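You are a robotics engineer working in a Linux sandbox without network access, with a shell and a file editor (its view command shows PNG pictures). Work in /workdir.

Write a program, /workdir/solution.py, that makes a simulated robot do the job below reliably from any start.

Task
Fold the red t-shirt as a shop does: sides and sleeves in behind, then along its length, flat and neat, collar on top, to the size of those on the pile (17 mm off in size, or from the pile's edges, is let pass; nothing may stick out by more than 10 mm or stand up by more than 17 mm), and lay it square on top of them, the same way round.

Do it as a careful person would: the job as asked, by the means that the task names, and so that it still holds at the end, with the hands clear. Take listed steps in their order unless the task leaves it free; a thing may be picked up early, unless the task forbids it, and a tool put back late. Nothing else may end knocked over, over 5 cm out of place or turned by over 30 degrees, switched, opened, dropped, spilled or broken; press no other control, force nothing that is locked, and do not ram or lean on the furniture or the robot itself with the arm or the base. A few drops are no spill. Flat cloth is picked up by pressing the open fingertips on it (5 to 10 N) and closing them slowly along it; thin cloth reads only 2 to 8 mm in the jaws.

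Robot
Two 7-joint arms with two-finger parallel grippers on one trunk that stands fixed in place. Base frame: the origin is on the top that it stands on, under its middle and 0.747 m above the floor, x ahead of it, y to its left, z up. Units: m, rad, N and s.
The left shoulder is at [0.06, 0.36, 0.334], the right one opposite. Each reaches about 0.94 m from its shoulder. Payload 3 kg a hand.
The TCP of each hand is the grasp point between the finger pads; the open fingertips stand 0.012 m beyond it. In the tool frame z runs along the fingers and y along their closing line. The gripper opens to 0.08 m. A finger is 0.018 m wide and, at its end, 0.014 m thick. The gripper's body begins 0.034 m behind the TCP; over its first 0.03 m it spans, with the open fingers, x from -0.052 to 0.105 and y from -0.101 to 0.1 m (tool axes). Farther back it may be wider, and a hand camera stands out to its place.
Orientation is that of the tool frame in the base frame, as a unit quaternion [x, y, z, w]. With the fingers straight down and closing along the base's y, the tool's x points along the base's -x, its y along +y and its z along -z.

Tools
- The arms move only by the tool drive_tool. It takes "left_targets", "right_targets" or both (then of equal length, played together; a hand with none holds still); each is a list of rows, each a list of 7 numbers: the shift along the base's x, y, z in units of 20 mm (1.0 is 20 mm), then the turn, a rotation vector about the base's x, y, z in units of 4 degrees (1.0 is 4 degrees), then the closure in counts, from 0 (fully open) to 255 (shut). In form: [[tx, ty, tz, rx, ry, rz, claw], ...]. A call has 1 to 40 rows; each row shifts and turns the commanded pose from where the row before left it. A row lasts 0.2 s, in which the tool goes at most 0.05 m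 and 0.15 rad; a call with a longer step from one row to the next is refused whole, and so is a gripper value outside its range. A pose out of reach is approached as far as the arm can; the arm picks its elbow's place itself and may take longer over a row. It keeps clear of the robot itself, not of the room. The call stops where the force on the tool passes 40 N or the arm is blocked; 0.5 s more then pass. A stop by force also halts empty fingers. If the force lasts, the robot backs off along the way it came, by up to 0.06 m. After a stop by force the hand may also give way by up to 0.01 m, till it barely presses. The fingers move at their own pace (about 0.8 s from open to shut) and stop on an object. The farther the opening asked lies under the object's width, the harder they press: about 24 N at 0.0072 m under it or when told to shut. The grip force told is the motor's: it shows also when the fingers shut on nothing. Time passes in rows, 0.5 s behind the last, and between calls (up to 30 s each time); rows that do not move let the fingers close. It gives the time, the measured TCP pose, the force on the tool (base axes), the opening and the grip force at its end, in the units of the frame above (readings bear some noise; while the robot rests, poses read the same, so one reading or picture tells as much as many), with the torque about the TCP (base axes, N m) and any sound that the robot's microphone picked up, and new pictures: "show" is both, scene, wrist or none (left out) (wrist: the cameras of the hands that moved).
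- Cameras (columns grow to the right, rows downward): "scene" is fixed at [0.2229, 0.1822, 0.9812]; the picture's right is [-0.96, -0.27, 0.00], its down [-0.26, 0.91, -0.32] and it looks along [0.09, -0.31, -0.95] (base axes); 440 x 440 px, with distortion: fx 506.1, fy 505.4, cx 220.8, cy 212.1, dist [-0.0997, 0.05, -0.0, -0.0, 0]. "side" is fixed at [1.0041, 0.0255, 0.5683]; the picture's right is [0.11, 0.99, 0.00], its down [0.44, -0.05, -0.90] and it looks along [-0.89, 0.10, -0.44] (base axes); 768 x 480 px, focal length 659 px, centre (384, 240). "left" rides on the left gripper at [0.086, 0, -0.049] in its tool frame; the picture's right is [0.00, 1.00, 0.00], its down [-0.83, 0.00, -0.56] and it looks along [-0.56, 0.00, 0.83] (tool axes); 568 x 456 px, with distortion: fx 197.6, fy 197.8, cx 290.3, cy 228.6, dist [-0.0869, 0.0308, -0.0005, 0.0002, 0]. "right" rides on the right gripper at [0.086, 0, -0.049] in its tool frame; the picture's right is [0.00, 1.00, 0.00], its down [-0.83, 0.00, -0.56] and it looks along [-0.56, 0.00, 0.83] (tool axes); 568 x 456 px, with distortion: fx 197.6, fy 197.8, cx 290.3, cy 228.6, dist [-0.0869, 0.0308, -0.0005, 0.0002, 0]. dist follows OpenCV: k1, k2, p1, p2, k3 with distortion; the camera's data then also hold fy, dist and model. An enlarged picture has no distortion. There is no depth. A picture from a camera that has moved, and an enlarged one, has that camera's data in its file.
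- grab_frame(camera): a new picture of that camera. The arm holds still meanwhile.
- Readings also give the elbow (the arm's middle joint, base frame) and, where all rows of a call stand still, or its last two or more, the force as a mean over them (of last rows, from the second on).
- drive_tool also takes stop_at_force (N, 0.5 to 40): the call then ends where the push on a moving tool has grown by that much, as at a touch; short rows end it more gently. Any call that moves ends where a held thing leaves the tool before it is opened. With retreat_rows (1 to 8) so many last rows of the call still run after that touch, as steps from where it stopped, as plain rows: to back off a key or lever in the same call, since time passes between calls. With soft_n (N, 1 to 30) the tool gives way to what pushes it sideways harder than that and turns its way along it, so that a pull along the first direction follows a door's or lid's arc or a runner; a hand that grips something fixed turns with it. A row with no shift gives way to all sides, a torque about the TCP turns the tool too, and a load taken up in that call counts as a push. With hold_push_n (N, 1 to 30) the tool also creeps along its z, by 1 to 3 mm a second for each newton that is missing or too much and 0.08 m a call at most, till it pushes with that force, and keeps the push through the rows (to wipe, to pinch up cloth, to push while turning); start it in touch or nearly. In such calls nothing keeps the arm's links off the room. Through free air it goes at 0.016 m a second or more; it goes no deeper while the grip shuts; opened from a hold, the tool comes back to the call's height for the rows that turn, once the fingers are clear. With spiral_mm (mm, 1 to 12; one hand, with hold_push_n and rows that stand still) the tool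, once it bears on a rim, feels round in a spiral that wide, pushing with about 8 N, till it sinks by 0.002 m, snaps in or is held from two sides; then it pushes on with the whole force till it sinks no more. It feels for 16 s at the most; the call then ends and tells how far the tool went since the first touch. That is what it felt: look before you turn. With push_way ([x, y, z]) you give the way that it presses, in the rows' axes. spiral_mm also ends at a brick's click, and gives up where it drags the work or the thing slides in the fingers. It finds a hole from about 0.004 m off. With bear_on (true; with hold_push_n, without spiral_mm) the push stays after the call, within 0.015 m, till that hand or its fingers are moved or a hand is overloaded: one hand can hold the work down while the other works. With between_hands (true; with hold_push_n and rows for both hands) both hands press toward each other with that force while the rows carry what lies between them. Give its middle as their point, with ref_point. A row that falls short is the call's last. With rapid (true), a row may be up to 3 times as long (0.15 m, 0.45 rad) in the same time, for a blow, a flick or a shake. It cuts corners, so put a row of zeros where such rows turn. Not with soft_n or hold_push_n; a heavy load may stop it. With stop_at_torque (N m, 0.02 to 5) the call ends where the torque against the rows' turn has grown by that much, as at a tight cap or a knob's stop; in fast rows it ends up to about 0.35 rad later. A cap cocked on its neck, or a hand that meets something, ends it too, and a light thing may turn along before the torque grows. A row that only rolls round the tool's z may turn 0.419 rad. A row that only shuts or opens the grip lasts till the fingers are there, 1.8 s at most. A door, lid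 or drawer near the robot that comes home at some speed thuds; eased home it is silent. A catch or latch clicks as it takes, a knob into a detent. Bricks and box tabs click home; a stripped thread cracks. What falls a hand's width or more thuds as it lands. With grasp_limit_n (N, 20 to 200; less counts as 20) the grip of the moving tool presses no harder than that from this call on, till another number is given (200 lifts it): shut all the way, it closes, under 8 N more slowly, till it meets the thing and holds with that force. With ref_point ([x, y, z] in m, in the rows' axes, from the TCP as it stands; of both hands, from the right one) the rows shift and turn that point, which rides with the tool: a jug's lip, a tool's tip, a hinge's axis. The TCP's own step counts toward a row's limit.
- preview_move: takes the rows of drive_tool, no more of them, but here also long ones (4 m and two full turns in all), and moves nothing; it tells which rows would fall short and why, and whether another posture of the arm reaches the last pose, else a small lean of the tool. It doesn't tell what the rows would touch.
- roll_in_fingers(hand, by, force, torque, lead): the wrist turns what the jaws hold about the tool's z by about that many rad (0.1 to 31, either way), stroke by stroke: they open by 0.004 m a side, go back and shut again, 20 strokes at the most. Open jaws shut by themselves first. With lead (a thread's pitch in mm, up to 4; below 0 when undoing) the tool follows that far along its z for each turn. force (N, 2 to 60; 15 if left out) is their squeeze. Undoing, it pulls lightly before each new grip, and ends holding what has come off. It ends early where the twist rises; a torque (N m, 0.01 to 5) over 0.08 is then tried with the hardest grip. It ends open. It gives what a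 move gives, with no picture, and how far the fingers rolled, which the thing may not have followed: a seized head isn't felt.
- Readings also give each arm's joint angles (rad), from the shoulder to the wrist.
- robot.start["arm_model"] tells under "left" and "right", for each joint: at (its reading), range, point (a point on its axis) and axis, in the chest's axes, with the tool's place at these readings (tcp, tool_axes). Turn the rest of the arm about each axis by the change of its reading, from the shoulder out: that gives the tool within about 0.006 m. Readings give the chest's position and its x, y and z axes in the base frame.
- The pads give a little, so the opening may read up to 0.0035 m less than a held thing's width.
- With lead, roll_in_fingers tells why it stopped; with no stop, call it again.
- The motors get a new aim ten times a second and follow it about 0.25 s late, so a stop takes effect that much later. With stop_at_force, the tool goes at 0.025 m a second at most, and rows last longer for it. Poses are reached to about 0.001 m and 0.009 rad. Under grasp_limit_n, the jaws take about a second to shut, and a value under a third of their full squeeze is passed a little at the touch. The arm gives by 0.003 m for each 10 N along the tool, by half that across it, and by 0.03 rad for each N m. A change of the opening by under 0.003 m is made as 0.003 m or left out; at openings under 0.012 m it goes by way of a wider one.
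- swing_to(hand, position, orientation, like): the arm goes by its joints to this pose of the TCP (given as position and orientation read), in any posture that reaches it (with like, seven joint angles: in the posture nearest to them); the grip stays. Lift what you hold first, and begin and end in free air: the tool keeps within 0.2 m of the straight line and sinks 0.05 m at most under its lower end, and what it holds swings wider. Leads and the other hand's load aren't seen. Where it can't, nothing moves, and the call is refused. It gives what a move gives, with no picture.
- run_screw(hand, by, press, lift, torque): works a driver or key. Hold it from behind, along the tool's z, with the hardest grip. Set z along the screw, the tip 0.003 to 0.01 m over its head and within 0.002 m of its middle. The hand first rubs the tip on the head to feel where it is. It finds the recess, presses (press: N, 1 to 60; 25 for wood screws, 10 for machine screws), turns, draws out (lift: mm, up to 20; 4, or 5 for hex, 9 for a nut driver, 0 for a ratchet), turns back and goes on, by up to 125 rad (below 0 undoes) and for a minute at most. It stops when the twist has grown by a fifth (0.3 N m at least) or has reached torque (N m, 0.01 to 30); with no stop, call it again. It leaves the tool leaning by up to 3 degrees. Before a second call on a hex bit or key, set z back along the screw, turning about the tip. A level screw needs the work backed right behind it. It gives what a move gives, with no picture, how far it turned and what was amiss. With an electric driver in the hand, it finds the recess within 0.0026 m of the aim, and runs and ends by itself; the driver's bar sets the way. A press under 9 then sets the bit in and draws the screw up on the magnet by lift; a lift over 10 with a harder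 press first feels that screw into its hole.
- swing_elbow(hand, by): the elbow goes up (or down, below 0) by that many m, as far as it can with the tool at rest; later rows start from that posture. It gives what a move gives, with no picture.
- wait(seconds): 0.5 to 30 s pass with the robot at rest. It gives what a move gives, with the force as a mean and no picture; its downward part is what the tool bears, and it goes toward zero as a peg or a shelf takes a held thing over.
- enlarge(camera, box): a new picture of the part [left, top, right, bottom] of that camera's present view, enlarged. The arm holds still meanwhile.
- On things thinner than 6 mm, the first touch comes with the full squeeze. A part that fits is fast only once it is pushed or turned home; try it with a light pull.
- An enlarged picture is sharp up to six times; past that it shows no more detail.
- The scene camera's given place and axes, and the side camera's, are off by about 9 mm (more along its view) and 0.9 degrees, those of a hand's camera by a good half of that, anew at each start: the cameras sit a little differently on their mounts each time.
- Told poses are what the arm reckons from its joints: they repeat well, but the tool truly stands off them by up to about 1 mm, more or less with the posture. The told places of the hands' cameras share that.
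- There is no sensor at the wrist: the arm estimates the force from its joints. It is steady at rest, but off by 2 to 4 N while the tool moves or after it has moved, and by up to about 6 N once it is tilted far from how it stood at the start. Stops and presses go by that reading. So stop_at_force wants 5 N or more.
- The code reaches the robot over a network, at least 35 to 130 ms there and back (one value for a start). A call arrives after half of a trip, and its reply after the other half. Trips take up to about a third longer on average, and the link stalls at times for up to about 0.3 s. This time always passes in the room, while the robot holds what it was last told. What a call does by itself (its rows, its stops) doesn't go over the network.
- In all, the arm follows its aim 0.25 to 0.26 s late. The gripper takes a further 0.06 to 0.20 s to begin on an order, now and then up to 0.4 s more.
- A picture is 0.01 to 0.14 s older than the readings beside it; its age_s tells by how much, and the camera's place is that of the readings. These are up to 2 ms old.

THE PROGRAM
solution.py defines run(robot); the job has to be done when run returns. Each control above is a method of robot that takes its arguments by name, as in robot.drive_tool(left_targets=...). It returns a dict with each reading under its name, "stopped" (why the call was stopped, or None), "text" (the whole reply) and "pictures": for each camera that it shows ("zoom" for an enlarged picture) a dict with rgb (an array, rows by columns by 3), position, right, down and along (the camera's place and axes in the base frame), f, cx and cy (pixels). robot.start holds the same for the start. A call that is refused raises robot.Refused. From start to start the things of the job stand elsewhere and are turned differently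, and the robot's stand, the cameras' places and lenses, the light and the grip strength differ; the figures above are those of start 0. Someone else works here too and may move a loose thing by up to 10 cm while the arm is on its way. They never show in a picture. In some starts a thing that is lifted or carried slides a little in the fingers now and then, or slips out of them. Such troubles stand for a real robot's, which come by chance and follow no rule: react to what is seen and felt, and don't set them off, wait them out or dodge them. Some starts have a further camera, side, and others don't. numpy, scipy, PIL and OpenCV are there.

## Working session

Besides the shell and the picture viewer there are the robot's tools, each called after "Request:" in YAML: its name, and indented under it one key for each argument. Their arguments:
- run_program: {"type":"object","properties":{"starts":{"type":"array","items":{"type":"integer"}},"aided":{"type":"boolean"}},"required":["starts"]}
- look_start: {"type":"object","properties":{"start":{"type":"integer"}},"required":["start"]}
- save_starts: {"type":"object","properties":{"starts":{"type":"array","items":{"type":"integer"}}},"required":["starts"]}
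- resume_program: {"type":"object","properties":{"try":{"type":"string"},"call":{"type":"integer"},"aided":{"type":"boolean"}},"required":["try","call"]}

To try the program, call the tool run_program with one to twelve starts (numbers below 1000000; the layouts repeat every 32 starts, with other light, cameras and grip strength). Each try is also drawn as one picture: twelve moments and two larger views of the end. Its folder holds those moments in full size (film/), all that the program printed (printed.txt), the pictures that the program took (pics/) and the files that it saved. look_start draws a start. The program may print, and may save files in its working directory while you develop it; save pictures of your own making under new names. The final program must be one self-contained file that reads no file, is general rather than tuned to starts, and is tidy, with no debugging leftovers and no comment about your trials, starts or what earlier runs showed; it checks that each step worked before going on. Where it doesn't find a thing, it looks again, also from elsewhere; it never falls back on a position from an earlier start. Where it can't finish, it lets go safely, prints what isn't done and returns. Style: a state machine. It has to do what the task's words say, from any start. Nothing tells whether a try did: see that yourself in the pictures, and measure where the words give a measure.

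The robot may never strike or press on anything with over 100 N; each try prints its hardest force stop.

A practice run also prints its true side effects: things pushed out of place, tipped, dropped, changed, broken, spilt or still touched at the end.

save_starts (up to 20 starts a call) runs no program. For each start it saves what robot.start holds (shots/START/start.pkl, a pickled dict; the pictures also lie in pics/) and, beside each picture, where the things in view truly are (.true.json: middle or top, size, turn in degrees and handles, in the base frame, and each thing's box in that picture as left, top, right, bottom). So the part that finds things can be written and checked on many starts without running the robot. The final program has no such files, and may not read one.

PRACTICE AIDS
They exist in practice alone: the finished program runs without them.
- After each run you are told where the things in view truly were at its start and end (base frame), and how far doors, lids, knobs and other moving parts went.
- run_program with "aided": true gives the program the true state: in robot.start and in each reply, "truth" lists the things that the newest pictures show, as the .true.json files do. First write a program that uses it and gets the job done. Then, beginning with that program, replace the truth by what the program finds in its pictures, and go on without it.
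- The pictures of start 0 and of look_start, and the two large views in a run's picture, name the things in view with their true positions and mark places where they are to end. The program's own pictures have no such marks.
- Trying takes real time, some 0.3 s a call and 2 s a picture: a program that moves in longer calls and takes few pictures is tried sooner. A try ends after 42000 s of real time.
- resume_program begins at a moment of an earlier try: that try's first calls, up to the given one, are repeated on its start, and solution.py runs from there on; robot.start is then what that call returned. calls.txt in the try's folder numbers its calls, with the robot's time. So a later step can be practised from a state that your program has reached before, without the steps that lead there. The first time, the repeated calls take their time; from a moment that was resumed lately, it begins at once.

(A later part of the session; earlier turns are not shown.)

```bash
cd /workdir/dev; cat m50_job.py | head -520
```

```text
# ----------------------------------------------------------------------------------------------
# The job, as a state machine: each state does one step and gives the state that follows.
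# ----------------------------------------------------------------------------------------------

THICKNESS, TOLERANCE = 0.021, 0.017
# How much longer and wider a shirt ends up, patted flat on the pile, than its creases are laid apart.
SPREADING = np.array([-0.004, 0.014])
# How much farther in a side's crease comes to lie than halfway between the pinch and where it is let go.
SIDE_DRIFT = 0.008
# The middle of the room that the spread shirt takes, and its radius.
WORK_MIDDLE, WORK_RADIUS = np.array([0.3, 0.0]), 0.26
PILE_SHIFTS = Grid((-0.26, -0.46), (0.33, 0.47), 0.02).xy.reshape(-1, 2).round(3)
# How far a hand shifts sideways between the pictures that give a height.
STEREO = (-0.05, 0.05, 0.0)
MOST_STEPS, MOST_TROUBLES, MOST_PATS = 300, 20, 12


def cheapest(choices, cost, enough):
    """The lowest cost and its choice; the search ends at one that is low enough."""
    best = (math.inf, None)
    for choice in choices:
        best = min(best, (cost(choice), choice), key=lambda pair: pair[0])
        if best[0] < enough:
            break
    return best


class Fold:
    """A fold in the shirt's own axes.

    Each span is a place to pinch and the place to lay it on. The fingers close along one heading and from this opening,
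    and let go at this height.
    """

    def __init__(self, spans, closing, opening, height, price=0.0):
        self.spans, self.closing, self.opening, self.height, self.price = spans, closing, opening, height, price
        self.crease = spans.mean(axis=1)
        if closing:
            self.crease[:, 0] = 0.0, SHOULDER


class Job:
    def __init__(self, robot):
        self.bench = Bench(robot)
        self.body = self.bench.body
        self.outline = self.frame = self.goal = self.home = self.shift = self.size = None
        self.released, self.edges, self.creases = {}, {}, {}
        self.stroked, self.bumps = [], []
        self.slides = self.pats = self.rejects = 0
        self.gauged = self.ridged = False
        self.resume = self.survey
        self.undone = "the t-shirt is not folded"

    def run(self):
        state, troubles = self.resume, 0
        for _ in range(MOST_STEPS):
            try:
                state = state()
            except Trouble as trouble:
                print(f"{state.__name__}: {trouble}")
                troubles += 1
                if isinstance(trouble, Lost) or troubles == MOST_TROUBLES:
                    break
                if isinstance(trouble, Untidy):
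                    self.resume, self.undone = self.make_room, "the t-shirt is not folded"
                state = self.recover
            if state is None:
                return
        self.give_up()

    def recover(self):
        self.bench.let_go()
        return self.resume

    def give_up(self):
        try:
            self.bench.let_go()
            if self.home is not None:
                self.return_pile()
        except Trouble as trouble:
            print(f"clearing up: {trouble}")
        print(f"Not done: {self.undone}.")

    # Getting to know the place

    def survey(self):
        """Finds the table's edge and the pile from high up."""
        bench, body = self.bench, self.body
        balls = np.vstack([body.arms[h].balls(np.array(body.robot.start[h + "_joint angles"])) for h in HANDS])
        for view in WIDE_VIEWS:
            bench.view(*view)
            pictures = [bench.picture(h) for h in HANDS]
            if view is WIDE_VIEWS[0]:
                table = bench.table = Table(pictures, body.table)
                # The room beyond the edge counts as free only where the arms stood in it at the start.
                open_ahead = (np.tile(BALL_RADII, 2) - table.inset(balls)).max() > 0.03
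                behind = max(-table.normal @ arm.foot for arm in body.arms.values())
                body.walls = [(table.normal, table.far + (0.35 if open_ahead else 0.0)), (-table.normal, behind + 0.28)]
            try:
                bench.set_pile(Pile(pictures, bench.table))
            except Trouble:
                continue
            bench.table.settle_sides(bench.pile.frame.place(packet_pattern()))
            self.resume = self.size_up if self.gauged else self.gauge
            return self.resume
        raise Lost("the pile is not in sight")

    def gauge(self):
        """Touches a bare spot of the table with each hand, and sets its camera right by the fingertips."""
        bench, body = self.bench, self.body
        cloth = bench.look(0.02).points[::40]
        ring = [[*(0.1 * direction(a)), 0] for a in range(0, 360, 45)]
        heights = []
        for hand in HANDS:
            def price(origins, _):
                gaps = np.linalg.norm(origins[:, None] - cloth, axis=2).min(axis=1)
                return excess(0.12 - gaps) + 10 * np.linalg.norm(origins - [0.4, 0.1 * SIDE[hand]], axis=1)

            spot = bench.sites([0], ring, {hand: [[0, 0, 0]]}, price, 1)[0].origin
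            plan = body.plan([{hand: [Way(at(spot, HOVER), heading(spot - body.arms[hand].foot), give=(30, 10, 0), claw=0),
                                      Way(at(spot, 0.012)), Way(at(spot, -0.025), speed=0.006), Way(at(spot, HOVER))]}])
            bench.begin(plan)
            bench.check(body.move(part(plan.ways, 0, 2)))
            self.place_camera(hand)
            if not body.move(part(plan.ways, 2, 3), stop_at_force=6):
                raise Trouble("the table top was not felt")
            heights.append(body.tip(hand)[2] - tip_rise(body.now[hand].pose[4]))
            bench.check(body.move(part(plan.ways, 3)))
            bench.rest()
        body.table = bench.table.height = float(np.mean(heights))
        return self.align_cameras

    def place_camera(self, hand):
        pose = self.body.measured(hand)
        around = pose[:3] + np.array([[x, y, 0] for x in (-0.03, 0.025) for y in (-0.07, 0.07)]) @ rotation(pose).T
        self.bench.camera_shifts[hand] += camera_shift(self.bench.enlarged(hand, self.bench.picture(hand), around), pose)

    def align_cameras(self):
        """Turns each hand about its camera, and sets the camera's axes right so that its pictures agree."""
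        bench, body = self.bench, self.body
        self.resume, self.gauged = self.survey, True
        shots = {h: [(bench.picture(h), body.measured(h))] for h in HANDS}
        for yaw, pitch in ((-40, 18), (0, -15), (40, 18)):
            turned = rotation([0, 0, 0, yaw, pitch, 0])
            bench.check(body.move({h: [Way(picture.position + turned @ ((pose[:3] - picture.position) @ rotation(pose)),
                                           yaw, pitch, give=EXACT)] for h, ((picture, pose), *_) in shots.items()}))
            for hand in HANDS:
                shots[hand].append((bench.picture(hand), body.measured(hand)))
        bench.camera_turns = {h: camera_turn(*zip(*shots[h]), bench.table.height) for h in HANDS}
        return self.survey

    def size_up(self):
        """Measures the height of the pile, and the size to fold to."""
        bench, pile = self.bench, self.bench.pile
        self.resume = self.survey
        pictures = bench.measure_pile(STEREO)
        pile.top += np.median(pile.surface(pictures, -0.03, 0.03)[:, 2]) + ROUNDING / 2
        pile.measure(pictures[-1:], bench.table)
        self.size = pile.size - SPREADING
        return self.make_room

    def make_room(self):
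        """Draws the pile aside if it stands where the shirt has to be spread."""
        bench, pile = self.bench, self.bench.pile
        self.resume = self.make_room
        if pile.beside(WORK_MIDDLE) > WORK_RADIUS:
            return self.inspect
        outline = bench.look()
        outline = outline if pile.beside(outline.middle) > 0.03 else None
        hand = bench.nearest_first(pile.middle)[0]
        prices, bends = bench.routes(PILE_SHIFTS, outline)
        prices += (excess(WORK_RADIUS + 0.07 - pile.beside(WORK_MIDDLE - PILE_SHIFTS))
                   + 3 * bench.awkward(hand, pile.middle + PILE_SHIFTS, pile.top)
                   + excess(0.13 - bench.table.inset(pile.middle + PILE_SHIFTS)))
        self.shift_pile(PILE_SHIFTS[prices.argmin()], 0.025, outline)
        return self.inspect

    def shift_pile(self, shift, thickness, cloth=None):
        """Draws the pile along and looks where it has got to."""
        bench = self.bench
        self.home = bench.pile.middle if self.home is None else self.home
        bench.drag(shift, thickness, cloth)
        seen, = bench.look_at_pile(is_blue if cloth else is_red_or_blue)
        if seen.area < 0.02:
            raise Trouble("the pile is not in sight")
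        off = seen.middle - bench.pile.middle
        bench.set_pile(bench.pile.moved(off))
        if norm(off) > 0.03:
            raise Trouble("the pile has not come all the way")

    # Spreading the shirt out

    def inspect(self):
        """Looks at the unfolded shirt and chooses the next step."""
        self.resume, self.edges = self.inspect, {}
        outline = self.outline = self.bench.look()
        if self.bench.pile.beside(outline.points).min() < -0.02:
            return self.gather
        self.frame = outline.hem()
        if self.frame is not None:
            self.released = {hand: self.frame.place(SLEEVE_TIP * [1, SIDE[hand]]) for hand in HANDS}
            whole, flaps = outline.refine(self.frame, pattern()), self.flaps()
            # The print is on the chest. On a flap that lies over the back it shows only in part, or nearer to the hem.
            if outline.printed > (0.0026 if 0 in flaps else 0.0015) and self.frame.own(outline.print_points)[:, 0].mean() > 0.222:
                return self.turn_round
            # A collar that two strokes have not brought out lies underneath.
            if flaps and (0 in flaps or self.flap_width(0) < 0.06):
                return self.smooth
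            if max(map(self.flap_width, range(len(FLAPS)))) < 0.028 + 0.006 * self.rejects and whole.scale.min() > 0.92:
                self.frame = Frame(whole.origin, whole.angle)
                return self.fold_side
            self.rejects += bool(self.stroked)
        return self.spread if self.far_corners() else self.draw_out

    def lowest_corners(self):
        """The corners that hung down while two hands held the shirt, the lowest one first."""
        hull = self.outline.hull()
        drops = (hull - self.released["right"]) @ perp(self.released["left"] - self.released["right"])
        return hull[np.argsort(-drops)[:max(1, np.sum(drops > 0.6 * drops.max()))]]

    def far_corners(self):
        """The two corners farthest apart, the left one first, but not the same two again; None if they are too close."""
        hull, again = self.outline.hull(), len(self.released) == 2
        pair = max(itertools.product(self.lowest_corners() if again else hull, hull), key=lambda p: norm(p[0] - p[1]))
        left, right = sorted(pair, key=lambda corner: -corner[1])
        return (left, right) if norm(left - right) > (0.36 if again else 0.41) and left[1] > right[1] + 0.1 else None

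    def lead_corner(self):
        """The corner to draw the shirt out by, and the hand for it: the one that hung lowest, if the shirt has hung."""
        if len(self.released) == 1:
            (hand, place), = self.released.items()
            return self.outline.farthest(place), OTHER[hand]
        if len(self.released) == 2:
            corner = self.lowest_corners()[0]
            return corner, self.bench.nearest_first(corner)[0]
        return self.outline.farthest(self.outline.middle), "right"

    def handle(self, plan, thickness):
        """Pinches, carries and lets go as planned."""
        ways = self.bench.pinch(plan, self.outline, thickness)
        self.released = {}
        self.bench.carry(ways)

    def shake_out(self, plan):
        self.handle(plan, 0.008)
        self.released = {hand: ways[-3].tip[:2] for hand, ways in plan.ways.items()}
        self.stroked, self.slides = [], 0
        return self.inspect

    def farther(self, place):
        """How much farther from the edge to pinch near this place, for the pinches that failed there."""
        return 0.005 * self.bench.misses(place)

    def corner_grip(self, corner, inset, turn, play, opening):
        """A grip on a corner, clear of the table's edge, with the fingers closing so many degrees off the way that it points."""
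        table, farther = self.bench.table, self.farther(corner)
        place, outward = self.outline.tip(corner, inset + farther)
        return Grip(place - max(0, 0.016 + farther - table.inset(place)) * table.normal, outward + turn, play, opening + farther)

    def gather(self):
        """Brings the shirt to the free part of the table as a heap."""
        bench, floor = self.bench, self.bench.table.height
        level, lift = floor, 0.06 if bench.pile.beside(self.outline.points).min() > 0 else 0.35
        if bench.pile.beside(self.outline.points).max() < 0.09:
            self.outline, level = *bench.look_at_pile(is_red), bench.pile.top
        outline = self.outline
        inner = outline.points[outline.depth(outline.points) > 0.5 * outline.depths[outline.mask].max()][::10]
        places = {h: inner[np.argmin(bench.awkward(h, inner, level) - 30 * outline.depth(inner)
                                     + excess(0.04 - bench.table.inset(inner)))] for h in HANDS}
        hand = min(HANDS, key=lambda h: bench.awkward(h, places[h], level) - SIDE[h] * places[h][1])
        place, goal = places[hand], bench.open_place(hand)
        bench.stand_aside(OTHER[hand])
        self.handle(self.body.plan(bench.pinching(
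            {hand: bench.easy_grip(hand, place, 0.05)},
            {hand: [Way(at(place, level + lift)), Way(at(goal, level + lift), give=FREE), Way(at(goal, floor + 0.04))]},
            level)), 0.03)
        return self.inspect

    def draw_out(self):
        """Lifts the shirt by one corner and lays it down at full length, which shows the corner opposite."""
        return self.draw(*self.lead_corner())

    def turn_round(self):
        """Draws the shirt out with its sides changed over, so that it comes to lie on its other face next time."""
        own = self.frame.own(self.outline.points)
        return self.draw(self.outline.points[np.argmax(own[:, 1] + 0.1 * own[:, 0])], "right")

    def draw(self, corner, hand):
        bench, level = self.bench, self.bench.table.height
        grip = self.corner_grip(corner, 0.012, 90, 12, 0.032)
        if bench.awkward(hand, grip.place, 0) + bench.crowded(grip.place, 0.01) > 6:
            return self.gather
        bench.stand_aside(OTHER[hand])
        cloth = mirrored([[0, 0.07, 0], [0.12, 0.11, 0.02], [0.3, 0.1, 0.03], [0.52, 0.02, 0]])
        hands = {hand: [[-0.03, 0, 0.53], [0.45, 0, 0.07], [0.52, 0, 0]], OTHER[hand]: [[0, 0, 0]]}
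        across = 90 * SIDE[hand]
        options = []
        for site in bench.sites(across + np.arange(-45, 46, 5), cloth, hands, lambda origins, angle: (
                ((angle - across) / 30) ** 2 + 0.1 * excess(-SIDE[hand] * origins[:, 1] - 0.22)
                + 10 * np.linalg.norm(origins + 0.26 * direction(angle) - [0.33, 0], axis=1)), 4):
            ways = [Way(at((grip.place + self.outline.middle) / 2, level + 0.2), give=FREE),
                    Way(at(site.place([-0.03, 0]), level + 0.53), give=FREE), Way(rows=2),
                    Way(at(site.place([0.08, 0]), level + 0.42), give=FREE),
                    Way(at(site.place([0.45, 0]), level + 0.07), give=FREE),
                    Way(at(site.place([0.52, 0]), level + 0.02), give=FREE)]
            options += bench.pinching({hand: grip}, {hand: ways})
        try:
            plan = self.body.plan(options)
        except NoWay:
            return self.gather
        return self.shake_out(plan)

    def spread(self):
        """Hangs the shirt between two corners and lays it down away from the robot."""
        bench, level = self.bench, self.bench.table.height
        grips = {h: self.corner_grip(corner, 0.016, 0, 45, 0.036) for h, corner in zip(HANDS, self.far_corners())}
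        apart = norm(grips["left"].place - grips["right"].place)
        half = np.clip(0.44, apart + 0.005, apart + 0.06) / 2
        cloth = mirrored([[0, 0.16, 0], [0.15, 0.17, 0], [0.3, 0.22, 0.11]])
        hands = {h: [[-0.04, SIDE[h] * half, 0.33], [0.28, SIDE[h] * half, 0.02], [0, SIDE[h] * 0.15, 0]] for h in HANDS}
        options = []
        for site in bench.sites(range(-30, 31, 5), cloth, hands, lambda origins, angle: (
                (angle / 15) ** 2 + 20 * np.linalg.norm(origins - [0.16, 0], axis=1)
                + 200 * np.maximum(0, 0.33 - bench.table.inset(origins)))):
            room = min(bench.table.inset(site.place([0, side * half])) for side in (1, -1))
            end = min(0.28, (room - 0.012) / (site.axes[0] @ bench.table.normal))
            path = [(0.12, 0.365, 0.24), (-0.04, 0.365, 0.24), (-0.01, 0.29, 0.14), (end, 0.305 - end, 0.24)]
            ways = {h: [Way(at(site.place([along, SIDE[h] * half]), level + height), give=FREE, speed=speed)
                        for along, height, speed in path] + [Way(at(site.place([end, SIDE[h] * half]), level + 0.02))]
                    for h in HANDS}
            for hand, (first, *_) in ways.items():
                first.spin = wrap(site.angle + 90 * SIDE[hand] - grips[hand].closing)
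            options += bench.pinching(grips, ways)
        try:
            plan = self.body.plan(options, 25)
        except NoWay:
            return self.draw_out
        return self.shake_out(plan)

    def flap_width(self, flap):
        rim, way = FLAPS[flap]
        return np.percentile(self.outline.shortfall(self.frame.place(rim), way @ self.frame.axes), 70)

    def flaps(self):
        """The widths of the flaps that are worth a stroke, by their numbers; that of the collar is 0."""
        widths = {flap: self.flap_width(flap) for flap, (_, way) in enumerate(FLAPS)
                  if self.stroked.count(flap) < 2 and np.sign(way[1]) not in self.edges}
        return {flap: width for flap, width in widths.items() if width > 0.02 + 0.007 * self.stroked.count(flap)}

    def smooth(self):
        """Slides the shirt to where it can be folded, and strokes open its upper edge, which lands folded over."""
        bench, frame = self.bench, self.frame
        flap, width = max(self.flaps().items(), key=lambda pair: pair[1] - 0.06 * abs(FLAPS[pair[0]][1][1]) ** 0.5)
        if not (self.stroked or self.edges or self.slides):
            hands = {h: [[0.06, 0, 0], [LENGTH + 0.04, 0, 0]] for h in HANDS}
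            self.goal = self.fold_site(self.side_folds(pattern()), hands,
                                       lambda site: bench.cost(bench.stroking(site, flap, width), 25))[1] or frame
            if np.linalg.norm(self.goal.place(HALF_SHIRT) - frame.place(HALF_SHIRT), axis=1).max() > 0.025:
                return self.slide
        try:
            plan = self.body.plan(bench.stroking(frame, flap, width, self.size[1] / 2 if self.edges else BODY), 40)
        except NoWay:
            self.stroked.append(flap)
        else:
            bench.push(plan, self.outline, 0.004 + 0.004 * len(self.edges))
        self.stroked.append(flap)
        return self.resume

    # Folding

    def shape(self):
        return pattern(self.edges.get(-1, -1.0), self.edges.get(1, 1.0))

    def check_folds(self):
        """Finds the shirt as it should lie by now, measures its side folds and chooses the next fold."""
        self.resume = self.check_folds
        outline = self.outline = self.bench.look()
        fitted = outline.fit(self.shape(), self.frame.angle + np.arange(-60, 61, 4))
        frame = self.frame = Frame(fitted.origin, fitted.angle)
        if outline.agreement(frame.place(self.shape()), 0.015).mean() < 0.5:
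            raise Untidy("the t-shirt has lost its shape")
        for side, wanted in self.edges.items():
            edge = outline.edge(frame, 1, side, 0.02, 0.39)
            self.creases[side] = np.poly1d(np.polyfit(*edge.T, 1) if len(edge) > 25 else [wanted])
            if (np.abs(edge[:, 1] - wanted) > 0.025).any():
                raise Untidy("a side fold is not straight")
        if self.flaps():
            return self.smooth
        return self.fold_side if len(self.edges) < 2 else self.fold_length

    def side_folds(self, own):
        """The side folds to choose from, for a shirt with these places of its own. The nearer the hem, the better."""
        folds, width, table = [], self.size[1], self.bench.table
        for side, along in itertools.product([s for s in (1, -1) if s not in self.edges], (0.0, 0.03, 0.06)):
            half, spans = own * [1, side], []
            for corner, slope, inset in (([along, BODY], 1.0, [0.012, -0.009]), (SLEEVE_TIP, 0.3, [-0.003, -0.012])):
                # A corner that hangs over the table's edge is taken to be where it belongs, and has to be slid in first.
                if table.inset(self.frame.place(np.multiply(corner, [1, side]))) > -0.015:
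                    corner = half[np.argmax(half[:, 1] - slope * np.abs(half[:, 0] - corner[0]))]
                place = np.add(corner, inset) + np.sign(inset) * self.farther(self.frame.place(np.multiply(corner, [1, side])))
                crease = side * self.creases[-side](place[0]) + width if self.edges else width / 2
                spans.append([place, [place[0], 2 * (crease + SIDE_DRIFT) - place[1]]])
            folds.append(Fold(np.array(spans) * [1, side], 90, 0.026, 0.014, 1.3 * excess(along)))
        return folds

    def fold_side(self):
        """Folds a side in over the back, sleeve and all."""
        self.resume = self.check_folds
        fold = self.make_fold(self.side_folds(self.frame.own(self.outline.points)))
        if fold is None:
            return self.slide
        side = int(np.sign(fold.spans[0, 0, 1]))
        self.edges[side] = fold.spans[..., 1].mean() - side * SIDE_DRIFT
        return self.check_folds

    def fold_length(self):
        """Folds the upper half back over the lower one, so that the collar comes to lie on top."""
        outline, frame = self.outline, self.frame
        own, middle, shoulders = frame.own(outline.points), (self.creases[1] + self.creases[-1]) / 2, []
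        for side in (1, -1):
            edge = outline.edge(frame, 1, side, 0.37, 0.395)[:, 1]
            place = np.array([SHOULDER + 0.006, (np.median(edge) if len(edge) else self.creases[side](SHOULDER)) - side * 0.018])
            if outline.shows(frame.place([place]))[0]:
                place[0] = own[np.abs(own[:, 1] - place[1]) < 0.002, 0].max()
            shoulders.append(place)
        crease, spans = np.mean(shoulders, axis=0)[0] - self.size[0], []
        for shoulder in shoulders:
            along, across = shoulder - [0.033 + self.farther(frame.place(shoulder)), 0]
            spans.append([[along, across], [2 * crease - along, across + middle(2 * crease - along) - middle(along)]])
        if self.make_fold([Fold(np.array(spans), 0, 0.034, 0.022)]) is None:
            return self.slide
        self.frame, self.shift = Frame(frame.place([crease, middle(crease)]), frame.angle + 180), None
        return self.locate_pile

    def fold_price(self, fold, site, shifts=0.0):
        """A rough price for a fold with the shirt lying in this frame, or shifted from there."""
        bench, spans, prices = self.bench, site.place(fold.spans) + shifts, []
        for left, right in itertools.permutations(np.moveaxis(spans, -3, 0)):
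            prices.append(bench.awkward("left", left, 0) + bench.awkward("right", right, 0)
                          + 0.05 * excess(right[..., 1] - left[..., 1] + 0.15 - 0.6 * np.linalg.norm(left - right, axis=-1)))
        grips, ends = spans[..., 0, :], site.place([fold.crease]) + shifts
        return (fold.price + np.min(np.sum(prices, axis=-1), axis=0) + excess(-0.01 - bench.table.inset(ends)).sum(axis=(-1, -2))
                + 4 * excess(0.03 - bench.table.inset(grips), 0.09 - grips[..., 0]).sum(axis=-1))

    def fold_options(self, folds, site):
        """The most promising of these folds with the shirt lying in this frame, and the ways to make it."""
        fold = min(folds, key=lambda f: self.fold_price(f, site))
        spans = site.place(fold.spans)
        on_table = self.bench.table.inset(spans[:, 0]).min() > 0.012
        return fold, self.bench.folding(spans, site.angle + fold.closing, fold.opening, fold.height) if on_table else []

    def fold_cost(self, folds, site):
        fold, options = self.fold_options(folds, site)
        return fold.price + self.bench.cost(options, 25)

    def fold_site(self, folds, hands=None, first=lambda site: 0.0):
        """The cost of one of these folds where the shirt would lie best for it, and its frame there.

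        hands and first give the places and the cost of a move that comes before the fold.
        """
        bench, frame, cloth = self.bench, self.frame, self.shape()[::10]
        middle, loose = cloth.mean(axis=0), np.isin(np.sign(cloth[:, 1]), list(self.edges), invert=True)

        def price(origins, angle):
            turn = Frame((0, 0), angle)
            hanging = np.maximum(0, -bench.table.inset(origins[:, None] + turn.place(cloth))).mean(axis=1)
            shifts = origins + turn.place(middle) - frame.place(middle)
            halfway = Frame(frame.place(middle), (angle + frame.angle) / 2).place(cloth - middle) + shifts[:, None] / 2
            return (np.min([self.fold_price(fold, turn, origins[:, None, None]) for fold in folds], axis=0)
                    + ((angle - frame.angle) / (40 if self.edges else 20)) ** 2 + 500 * hanging + 30 * excess(hanging - 0.025)
                    + 0.02 * excess(np.linalg.norm(shifts, axis=1)) + 0.3 * bench.crowded(halfway, -0.01, 0.15).sum(axis=1))

        turns = np.arange(-108, 109, 6) if self.edges else np.arange(-60, 61, 5)
        return cheapest(bench.sites(frame.angle + turns, np.c_[cloth, 0.3 * loose], hands or {}, price, 10),
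                        lambda site: max(self.fold_cost(folds, site), first(site)), 35)

    def make_fold(self, folds):
        """Makes one of these folds and gives it. Where there is no room, gives None and sets the goal to slide the shirt to."""
        here = self.fold_cost(folds, self.frame)
        if here > 50 and self.slides < 4:
            there, self.goal = self.fold_site(folds)
            if there < 0.6 * here:
                return None
        if here == math.inf:
            raise Untidy("there is no room to fold the t-shirt where it lies")
        fold, options = self.fold_options(folds, self.frame)
        self.handle(self.body.plan(options, 25), 0.002 if len(self.edges) < 2 else 0.006)
        self.slides, self.stroked = 0, list(set(self.stroked))
        return fold

    def slide(self):
        """Slides the flat shirt toward where there is room for the next step."""
        bench = self.bench
        places = self.frame.own(self.outline.grid.xy[::16, ::16].reshape(-1, 2))
        places = places[(self.outline.depth(self.frame.place(places)) > 0.025) & (places[:, 0] < 0.38)]
        middle = places.mean(axis=0)
        goals = [self.frame.toward(self.goal, share, middle) for share in (1.0, 0.6, 0.35)]
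        goal = cheapest(goals, lambda site: bench.cost(bench.sliding(places, self.frame, site), 20), 60)[1] or self.goal
        bench.push(self.body.plan(bench.sliding(places, self.frame, goal), 20), self.outline, 0.002 + 0.005 * len(self.edges))
        self.frame = goal
        self.slides += 1
        return self.resume

    # Laying the shirt on the pile

    def locate_pile(self):
        """Looks at the pile again, and finds how far it has to come for both hands to reach over it."""
        self.resume = self.locate_pile
        self.bench.rest()
        self.bench.measure_pile()
        if self.shift is None:
            self.shift = self.pile_shift()
        return self.check_packet

    def pile_shift(self):
        bench, pile = self.bench, self.bench.pile

        def cost(shift):
```

```bash
cd /workdir/dev; sed -n 516,660p m50_job.py
```

```text
    def pile_shift(self):
        bench, pile = self.bench, self.bench.pile

        def cost(shift):
            stand = pile.moved(shift)
            return bench.cost(bench.laying(stand.frame, stand.top + 0.05, stand), pile=stand) + 8 * shift.any()

        prices = bench.routes(PILE_SHIFTS)[0]
        for hand in HANDS:
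            across = SIDE[hand] * np.sign(pile.frame.axes[1, 1]) * 0.05
            for along, height in ((0.03, 0.08), (0.225, 0.26)):
                prices += bench.awkward(hand, pile.frame.place([along, across]) + PILE_SHIFTS, height)
        shift = cheapest([np.zeros(2), *scattered(PILE_SHIFTS, prices, 8)], cost, 30)[1]
        return np.zeros(2) if shift is None else shift

    def check_packet(self):
        """Measures the folded shirt on the table and chooses what has to be moved before it can go on the pile."""
        bench = self.bench
        self.resume = self.locate_pile
        outline = self.outline = bench.look(0.012)
        cloth = packet_pattern(bench.pile.size)
        fitted = outline.fit(cloth, self.frame.angle + np.arange(-40, 41, 4))
        self.frame = Frame(fitted.origin, fitted.angle)
        longer, wider = np.ptp(self.frame.own(outline.points), axis=0) - bench.pile.size
        # A collar that stands up makes the shirt look short, and falls flat when it is carried.
        if not (-0.045 < longer < 0.026 and -0.026 < wider < 0.016) or outline.printed < 0.001:
            raise Untidy("the folded t-shirt has not got the size of the others, with its front on top")
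        self.undone = "the folded t-shirt does not lie on the pile"
        stands, cloth = [bench.pile.moved(leg) for leg in (bench.routes(self.shift[None])[1][0], self.shift)], cloth[::10]

        def in_the_way(xy):
            return sum(excess(0.025 - stand.beside(xy)).sum(axis=-1) for stand in stands) * self.shift.any()

        def price(origins, angle):
            return ((wrap(angle - bench.pile.frame.angle) / 25) ** 2 + (wrap(angle - self.frame.angle) / 50) ** 2
                    + 3 * in_the_way(origins[:, None] + Frame((0, 0), angle).place(cloth))
                    + 20 * np.linalg.norm(origins + 0.11 * direction(angle) - [0.35, 0], axis=1))

        def cost(site):
            if in_the_way(site.place(cloth)) > 4:
                return math.inf
            return bench.cost(bench.laying(site, bench.table.height, stands[1]), 25, stands[1])

        here = cost(self.frame)
        if here > 60 and self.slides < 3:
            grips = {h: [[0.03, SIDE[h] * np.sign(bench.pile.frame.axes[1, 1]) * 0.05, 0]] for h in HANDS}
            turns = bench.pile.frame.angle + np.arange(-60, 61, 12)
            sites = bench.sites(turns, np.c_[cloth, 0 * cloth[:, 0]], grips, price, 10)
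            there, goal = cheapest(sites, cost, 45)
            if there <= 0.7 * here:
                self.goal = goal or sites[0]
                return self.slide
        return self.fetch_pile if self.shift.any() and here < math.inf else self.carry

    def fetch_pile(self):
        """Draws the pile to where both hands reach over it."""
        shift, self.shift = self.shift, None
        self.shift_pile(shift, 0.008, self.outline)
        self.shift = np.zeros(2)
        return self.locate_pile

    def carry(self):
        """Lays the folded shirt on the pile: with both hands, which keeps it flatter, or else with one."""
        bench, level = self.bench, self.bench.table.height
        try:
            plan = self.body.plan(bench.laying(self.frame, level, bench.pile), 25)
        except NoWay:
            hand = bench.nearest_first(bench.pile.middle)[0]
            bench.stand_aside(OTHER[hand])
            plan = self.body.plan(bench.laying(self.frame, level, bench.pile, [hand]))
        ways = bench.pinch(plan, self.outline, 0.012)
        self.resume, self.ridged, self.pats = self.check_pile, len(ways) == 1, 0
        bench.carry(ways)
        return self.check_pile

    def check_pile(self):
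        """Measures how far the shirt stands up, and compares its edges with those of the pile under it."""
        bench, pile = self.bench, self.bench.pile
        self.resume = self.check_pile
        if not self.pats:
            bench.rest()
        pictures = bench.look_down(pile.middle, pile.top, STEREO)
        shirt, both = bench.look_at_pile(is_red, is_red_or_blue, pictures=pictures[-1:])
        if not shirt.area or pile.beside(shirt.points).min() > 0:
            return self.check_packet
        self.outline, beyond = shirt, pile.overhang(shirt.points)
        surface = pile.surface(pictures, 0.0, 0.06)
        surface = surface[shirt.depth(surface[:, :2]) > 0.012] - THICKNESS * UP
        standing = np.percentile(surface[:, 2], 99) if len(surface) else math.inf
        print(f"edges beyond those of the pile: {np.round(1000 * beyond.T).astype(int).tolist()} mm, "
              f"standing up: {1000 * standing:.0f} mm")
        off = max(np.abs(beyond).max(), np.abs(beyond.sum(axis=0)).max(), (pile.overhang(both.points) - beyond).max())
        if off < 2 * TOLERANCE and standing > 0.65 * TOLERANCE and self.pats < MOST_PATS:
            high = surface[surface[:, 2] > 0.55 * TOLERANCE]
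            self.bumps = list(scattered(high[:, :2], -high[:, 2], 4))
            return self.pat
        if max(off, standing) > TOLERANCE:
            raise Untidy("the t-shirt does not lie flat and square on the pile")
        self.undone, self.resume = "the pile is not back in its place", self.finish
        return self.finish

    def pat(self):
        """Presses the bumps flat. A ridge along the front is smoothed instead, by opening the fingers on it."""
        bench = self.bench
        places = bench.pile.frame.place([[0.15, 0], [0.085, 0]]) if self.ridged else self.bumps
        openings = np.arange(0.025, 0.061, 0.007) if self.ridged else [0.02]
        self.ridged, self.pats = False, self.pats + max(len(places), 3)
        for place in places:
            with contextlib.suppress(NoWay):
                plan = self.body.plan(bench.patting(place, openings[0], 10 if len(openings) > 1 else 60), 40)
                (hand, tip), = bench.touch(plan, None, 0.012).items()
                bench.check(self.body.move({hand: [Way(tip, claw=claw_for(opening)) for opening in openings]
                                            + plan.ways[hand][1::-1]}))
        return self.check_pile

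    def return_pile(self):
        """Draws the pile back to where it stood."""
        self.bench.rest()
        if norm(self.home - self.bench.pile.middle) > 0.02:
            self.shift_pile(self.home - self.bench.pile.middle, 0.016)
        self.home = None
        return self.finish

    def finish(self):
        if self.home is not None:
            return self.return_pile
        self.bench.rest()
        print("Done: the red t-shirt lies folded on the pile.")
        return None


def run(robot):
    Job(robot).run()
```

```bash
cd /workdir/dev; sed -n 1,330p m40_hands.py
```

```text
# ----------------------------------------------------------------------------------------------
# Handling cloth
# ----------------------------------------------------------------------------------------------

# Heights of the fingertips: on the way to cloth, under its surface for a light push, and above that push to skim it.
HOVER, LIGHT_PUSH, SKIM = 0.09, 0.002, 0.005
# How far the pile stays behind a hand that draws it along.
LAG = 0.008
# How much of a folded shirt is taken between the fingers to carry it, and how far it then hangs down.
BITE, HANGING = 0.07, 0.19
WORK_AREA = ((-0.1, -0.75), (0.75, 0.75))
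# Poses of the left hand for a wide view, as place, yaw and pitch; those of the right hand are opposite.
WIDE_VIEWS = (([0.375, 0.3, 0.49], 0, 22), ([0.33, 0.5, 0.47], 35, 10), ([0.36, 0.22, 0.49], -10, 0))


class Grip:
    """Where to pinch, along which heading the fingers close, and by how many degrees that may be off."""

    def __init__(self, place, closing, play=12, opening=0.03, lean=(0.0, 0.0)):
        self.place, self.closing, self.play = np.asarray(place, float), closing, play
        self.opening, self.lean = opening, lean


def part(ways, first, last=None):
    return {hand: w[first:last] for hand, w in ways.items()}


def tip_rise(pitch):
    """How high the middle of a pitched fingertip stands when its edge touches."""
    return 0.008 * abs(math.sin(math.radians(pitch)))


def touching(way):
    """Where the middle of the fingertips stands when they touch a waypoint's place with their lower edge."""
    return way.tip + at(-0.007 * np.clip(way.pitch / 25, -1, 1) * direction(way.yaw), tip_rise(way.pitch))


def excess(*amounts):
    """The sum of the squares of those amounts that are above zero, in square centimetres."""
    return sum(np.maximum(0, 100 * amount) ** 2 for amount in amounts)


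def mirrored(half):
    """The corners round a shape, from those along its left half."""
    return np.vstack([half, np.array(half)[::-1] * [1, -1, 1]])


def filled(corners):
    """Places all over the shape with these corners; further columns are blended along with them."""
    corners = np.array(corners, float)
    rim = np.vstack([np.linspace(a, b, int(norm((b - a)[:2]) / 0.08) + 1, endpoint=False)
                     for a, b in zip(corners, np.roll(corners, -1, axis=0))])
    middle = rim.mean(axis=0)
    return np.vstack([rim, (rim[::2] + middle) / 2, middle])


def scattered(places, prices, count):
    """Up to so many of the places, by price, with no two close together."""
    prices = prices.copy()
    for _ in range(count):
        if prices.min() == np.inf:
            return
        place = places[prices.argmin()]
        prices[np.linalg.norm(places - place, axis=1) < 0.045] = np.inf
        yield place


class Bench:
    """The robot at its table: looks, finds room, and pinches, carries and lets go of cloth."""

    def __init__(self, robot):
        self.robot, self.body = robot, Body(robot)
        self.table = self.pile = None
        self.missed = []
        self.camera_shifts = {hand: np.zeros(3) for hand in HANDS}
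        self.camera_turns = {hand: np.zeros(3) for hand in HANDS}

    def set_pile(self, pile):
        self.pile = self.body.pile = pile

    # Looking

    def picture(self, hand, data=None):
        picture = Picture(data or self.robot.grab_frame(camera=hand)["pictures"][hand])
        picture.correct(self.body.measured(hand), self.camera_shifts[hand], self.camera_turns[hand])
        return picture

    def enlarged(self, hand, picture, points):
        pixels = np.clip(picture.project(points), 0, picture.size)
        box = np.r_[pixels.min(axis=0), pixels.max(axis=0)].astype(int)
        if (box[2:] - box[:2]).min() < 20:
            return picture
        return self.picture(hand, self.robot.enlarge(camera=hand, box=box.tolist())["pictures"]["zoom"])

    def go(self, ways):
        """Takes empty hands to these waypoints, one for each."""
        ways = {h: [w] for h, w in ways.items() if norm(self.body.now[h].pose[:3] - w.tip) > 0.01}
        if ways:
            self.begin(self.body.plan([ways]))

    def view(self, place, yaw, pitch):
        """Takes the left hand to this pose, and the right one opposite."""
        self.go({h: Way(np.multiply(place, [1, SIDE[h], 1]), yaw * SIDE[h], pitch, give=EXACT) for h in HANDS})

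    def rest(self):
        """Takes the hands to where they see the table from the mast to its edge."""
        deep = np.interp(self.table.far, [0.52, 0.68], [0, 1])
        self.view(rest_place("left") + 0.08 * deep * UP, 0, 18 - 3 * deep)

    def stand_aside(self, hand):
        self.go({hand: Way(np.array([0.31, 0.58 * SIDE[hand], 0.3]), 40 * SIDE[hand], 10, give=EXACT)})

    def look(self, thickness=0.005):
        """The outline of the red shirt on the table, seen by both hands."""
        height = self.table.height + thickness
        self.rest()
        for next_view in (*WIDE_VIEWS, None):
            pictures = {h: self.picture(h) for h in HANDS}
            rough = Outline(pictures.values(), is_red, height, self.table, Grid(*WORK_AREA, 0.005))
            if rough.area > 0.006:
                low, high = rough.points.min(axis=0) - 0.05, rough.points.max(axis=0) + 0.05
                corners = np.array([[x, y, height] for x in (low[0], high[0]) for y in (low[1], high[1])])
                outline = Outline([self.enlarged(h, p, corners) for h, p in pictures.items()],
                                  is_red, height, self.table, Grid(low, high, 0.0015))
                if outline.area > 0.006:
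                    return outline
            if next_view:
                self.view(*next_view)
        raise Lost("the red t-shirt is not in sight")

    def look_down(self, place, height, shifts=(0.0,)):
        """Close pictures of this place from above, with a hand shifted sideways by so much for each."""
        hand = self.nearest_first(place)[0]
        bearing = heading(place - self.body.arms[hand].foot)
        plan = self.body.plan([{hand: [Way(at(Frame(place, yaw).place([0.063, shift]), height + 0.25), yaw, 18, give=EXACT)
                                       for shift in shifts]} for yaw in bearing + np.array([0, 30, -30, 70, -70])])
        corners = np.array([at(place + 0.2 * direction(a), height) for a in range(0, 360, 30)])
        self.begin(plan)
        pictures = [self.enlarged(hand, self.picture(hand), corners)]
        for way in plan.ways[hand][1:]:
            self.check(self.body.move({hand: [way]}))
            pictures.append(self.enlarged(hand, self.picture(hand), corners))
        return pictures

    def measure_pile(self, shifts=(0.0,)):
        """Measures the pile from close above, and from its new place if it has been moved. Gives the pictures."""
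        for _ in range(3):
            aim = self.pile.middle
            pictures = self.look_down(aim, self.pile.top, shifts)
            self.pile.measure(pictures[-1:], self.table)
            if norm(self.pile.middle - aim) < 0.04:
                break
        return pictures

    def look_at_pile(self, *colours, pictures=None):
        """The outline of what lies on the pile, for each of these colours."""
        middle, top = self.pile.middle, self.pile.top
        pictures, grid = pictures or self.look_down(middle, top), Grid(middle - 0.2, middle + 0.2, 0.0015)
        return [Outline(pictures, colour, top + 0.011, self.table, grid) for colour in colours]

    def unmoved(self, outline, hand, place):
        """Whether the hand's camera still sees the outline round this place."""
        grid = Grid(place[:2] - 0.08, place[:2] + 0.08, 0.002)
        picture = self.picture(hand)
        rgb, seen = grid.flatten(picture, outline.height)
        seen &= picture.unhidden(np.dstack([grid.xy, np.full(grid.shape, outline.height)])) & outline.shows(grid.xy)
        inside = seen & (outline.grid.sample(outline.plain, grid.xy) > 0.012)
        outside = seen & (outline.depth(grid.xy) < -0.02)
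        if not outside.any():
            return True
        red = is_red(*tones(rgb, outside))
        return (inside & ~red).sum() <= 0.15 * inside.sum() and (outside & red).sum() <= 0.15 * outside.sum()

    # Finding room

    def awkward(self, hand, xy, height):
        """A rough price for bringing the fingertips to these places."""
        arms = self.body.arms
        own, other, mast = (np.linalg.norm(xy - p, axis=-1) for p in (arms[hand].foot, arms[OTHER[hand]].foot, 0))
        passing = (xy[..., 0] - arms[hand].foot[0]) / own * norm(arms["left"].foot - arms["right"].foot)
        amounts = [np.interp(height, [0.1, 0.33], [0.235, 0.15]) - own, (own - 0.74) / 3, own - 0.86, 0.22 - other,
                   (0.16 - passing) * (own > 0.65),
                   np.interp(height, [0.1, 0.2], [0.16, 0.13]) - mast, (0.1 - self.pile.beside(xy)) * (height < 0.04)]
        return (excess(*amounts, *[xy @ normal + 0.12 - far for normal, far in self.body.walls])
                + 0.05 * (height < 0.1) * excess(0.31 - own, 0.25 - mast))

    def crowded(self, xy, margin=0.0, overhang=0.0):
        """A rough price for laying cloth at these places."""
        return excess(0.015 + margin - overhang - self.table.inset(xy),
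                      *[0.03 + margin + xy @ outward - far for outward, far in self.table.sides],
                      2 * (0.015 + margin - self.pile.beside(xy)),
                      5 * (0.075 + margin - np.linalg.norm(xy, axis=-1)),
                      1.5 * (margin - beside_plates(xy)))

    def sites(self, angles, cloth, hands, price=None, count=3):
        """The frames that leave the most room, the best one first.

        In the frame's own axes, cloth lists the corners with the overhang allowed there, and hands lists
        each hand's places with their heights. price adds to that, by origin and angle.
        """
        origins = Grid((0.0, -0.5), (0.68, 0.5), 0.0125).xy.reshape(-1, 2)
        angles, cloth = np.array(angles, float), filled(cloth)
        cloth[-1, 2] = -0.07  # with its middle near the edge, cloth slides off the table
        prices = np.zeros((len(angles), len(origins)))
        for row, angle in zip(prices, angles):
            turn = Frame((0, 0), angle)
            row += 0.5 * self.crowded(origins[:, None] + turn.place(cloth[:, :2]), overhang=cloth[:, 2]).sum(axis=1)
            good = row < row.min() + 150
            row[good] += price(origins[good], angle) if price else 0
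            for hand, places in hands.items():
                places = np.array(places, float)
                row[good] += self.awkward(hand, origins[good, None] + turn.place(places[:, :2]), places[:, 2]).sum(axis=1)
            row[~good] = np.inf
        found, dearest = [], 2 * prices.min() + 30
        while len(found) < count and prices.min() < dearest:
            i, j = np.unravel_index(prices.argmin(), prices.shape)
            found.append(Frame(origins[j], angles[i]))
            prices[np.ix_(np.abs(wrap(angles - angles[i])) < 12, np.linalg.norm(origins - origins[j], axis=1) < 0.03)] = np.inf
        return found

    def routes(self, shifts, cloth=None):
        """For each of these shifts of the pile, a price for drawing it there and the shift at which the route bends."""
        rim = self.pile.frame.place(packet_pattern()[::4])
        bends = shifts[:, None] * [[0.5, 0.5], [1, 0], [0, 1], [1, 0.4], [0.4, 1]]
        plate_gap, prices = min(beside_plates(rim).min() - 0.003, 0.01), 0
        for stop in (bends / 3, 2 * bends / 3, bends, *(bends + share * (shifts[:, None] - bends) for share in (0.3, 0.6, 1))):
            rims = rim + stop[:, :, None]
            prices += excess(plate_gap - beside_plates(rims), 0.07 - np.linalg.norm(rims, axis=-1),
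                             -0.03 - self.table.inset(rims), cloth.depth(rims) + 0.02 if cloth else 0).max(axis=-1)
        prices += 0.5 * excess(0.004 - self.table.inset(rims)).max(axis=-1)
        prices = 20 * prices + 30 * (np.linalg.norm(bends, axis=-1) + np.linalg.norm(shifts[:, None] - bends, axis=-1))
        return prices.min(axis=1), bends[np.arange(len(shifts)), prices.argmin(axis=1)]

    def open_place(self, hand):
        """The middle of the free part of the table."""
        ring = [[*(0.15 * direction(a)), 0] for a in range(0, 360, 45)]
        return self.sites([0], ring, {hand: [[0, 0, 0]]},
                          lambda origins, _: 20 * np.linalg.norm(origins - [0.32, 0], axis=1), 1)[0].origin

    # Moving

    @staticmethod
    def check(stopped):
        if stopped:
            raise Trouble(f"a move was stopped: {stopped}")

    def begin(self, plan):
        """Takes the hands to the start of a plan, by way of free air where they are hemmed in."""
        for escape in (self.lift, self.withdraw):
            with contextlib.suppress(NoWay):
                return self.check(self.body.begin(plan))
            escape()
        return self.check(self.body.begin(plan))

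    def easy_grip(self, hand, place, opening, lean=(0.0, 0.0)):
        """A grip for which the hand may stand as it suits the arm."""
        return Grip(place, heading(place - self.body.arms[hand].foot) + 90, 60, opening, lean)

    def pinching(self, grips, carry, level=None):
        """The ways to take these grips, carry them along these waypoints and let go: one for each turn of the hands."""
        level, choices = self.table.height if level is None else level, []
        for hand, grip in grips.items():
            bearing = heading(grip.place - self.body.arms[hand].foot)
            end = next(way.tip for way in reversed(carry[hand]) if way.tip is not None)
            leave = [Way(claw=claw_for(grip.opening)), Way(end + 0.03 * UP),
                     Way(end + 0.05 * UP + 0.06 * unit(rest_place(hand) - end), give=FREE)]
            choices.append([[Way(at(grip.place, level + HOVER), bearing + turn, give=(grip.play, 20, 0), lean=grip.lean),
                             Way(at(grip.place, level + 0.03)), Way(at(grip.place, level), claw=claw_for(grip.opening))]
                            + carry[hand] + leave
                            for turn in sorted((wrap(grip.closing + k - bearing) for k in (90, -90)), key=abs)])
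        return [dict(zip(grips, ways)) for ways in itertools.product(*choices)]

    def folding(self, spans, closing, opening, thickness):
        """The ways to fold with both hands. Each span is a place to pinch and the place to lay it on."""
        def apart(start):
            outward = start - spans[:, 0].mean(axis=0)
            return np.interp(norm(outward), [0.06, 0.13], [22, 0]) * unit(outward)

        def grip(start, end):
            """Both fingers bear, the outer one a little more. After misses they open wider, and then close the other way."""
            misses = self.misses(start)
            square = direction(closing + 90 + 90 * (misses == 2 and norm(apart(start)) < 5))
            return Grip(start, heading(square) - 90, 15, opening + 0.006 * misses,
                        apart(start) @ square * square + 1.5 * unit(start - end))

        def arc(start, end):
            middle, level = (start + end) / 2, self.table.height + 0.008
            ways = [Way(at(middle + (start - middle) * math.cos(a), level + 0.75 * norm(start - middle) * math.sin(a)),
                        speed=0.15) for a in np.radians([45, 90, 135])]
            ways[1].give, ways[1].lean = (15, 20, 20), apart(start)
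            return ways + [Way(at(end, self.table.height + thickness), give=(15, 20, 12),
                               lean=20 * unit(end - start) + apart(start), speed=0.12)]

        orders = sorted((dict(zip(HANDS, np.array(order))) for order in (spans, spans[::-1])),
                        key=lambda order: sum(self.awkward(h, span, 0).sum() - 20 * SIDE[h] * span[0, 1]
                                              for h, span in order.items()))
        return [ways for order in orders for ways in self.pinching(
            {h: grip(*span) for h, span in order.items()}, {h: arc(*span) for h, span in order.items()})]

    def sliding(self, places, frame, goal):
        """The ways to slide cloth from one frame to another with both hands, on two of these places of its own."""
        turn, middle = wrap(goal.angle - frame.angle), places.mean(axis=0)
        steps = int(abs(turn) // 15) + 1
        paths = np.array([frame.toward(goal, share, middle).place(places) for share in np.linspace(0, 1, steps + 1)])
        left, right = ((self.awkward(h, paths, 0) + excess(0.035 - self.table.inset(paths))).max(axis=0) for h in HANDS)
        apart = paths[:, :, None] - paths[:, None]
        prices = left[:, None] + right + (0.3 * excess(0.24 - np.linalg.norm(apart, axis=-1))
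                                          + 0.02 * excess(0.15 - apart[..., 1])).max(axis=0)
        # Cloth that trails behind a hand stays smooth; far ahead of both hands it wrinkles.
        drifts = Frame((0, 0), frame.angle + turn / 2).own(paths[-1, ::3] - paths[0, ::3])
        drifts /= np.maximum(np.linalg.norm(drifts, axis=1, keepdims=True), 0.05)
        offsets = places[::3] - places[:, None]
        ahead = (np.linalg.norm(offsets, axis=-1) * np.linalg.norm(drifts, axis=1) + (offsets * drifts).sum(axis=-1)) / 2
        prices += 3 * excess(np.minimum(ahead[:, None], ahead) - 0.05).mean(axis=-1)
        options = []
        for pair in zip(*np.unravel_index(np.argsort(prices, axis=None)[:9:4], prices.shape)):
            options += self.pinching(
                {h: Grip(paths[0, i], heading(paths[:, i].mean(axis=0) - self.body.arms[h].foot) + 90 - turn / 2, 60, 0.02)
                 for h, i in zip(HANDS, pair)},
                {h: [Way(at(place, self.table.height), spin=turn / steps, speed=0.1) for place in paths[1:, i]]
                 for h, i in zip(HANDS, pair)})
        return options

    def stroking(self, frame, flap, width, half=BODY):
        """The ways to stroke open a flap of this width, while the other hand holds the shirt down from behind."""
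        rim, way = FLAPS[flap]
        first, last = frame.place(rim.mean(axis=0) + np.outer([-min(2 * width + 0.035, 0.275), 0.025], way))
        opening = min(0.7 * norm(rim[-1] - rim[0]), 0.075)
```

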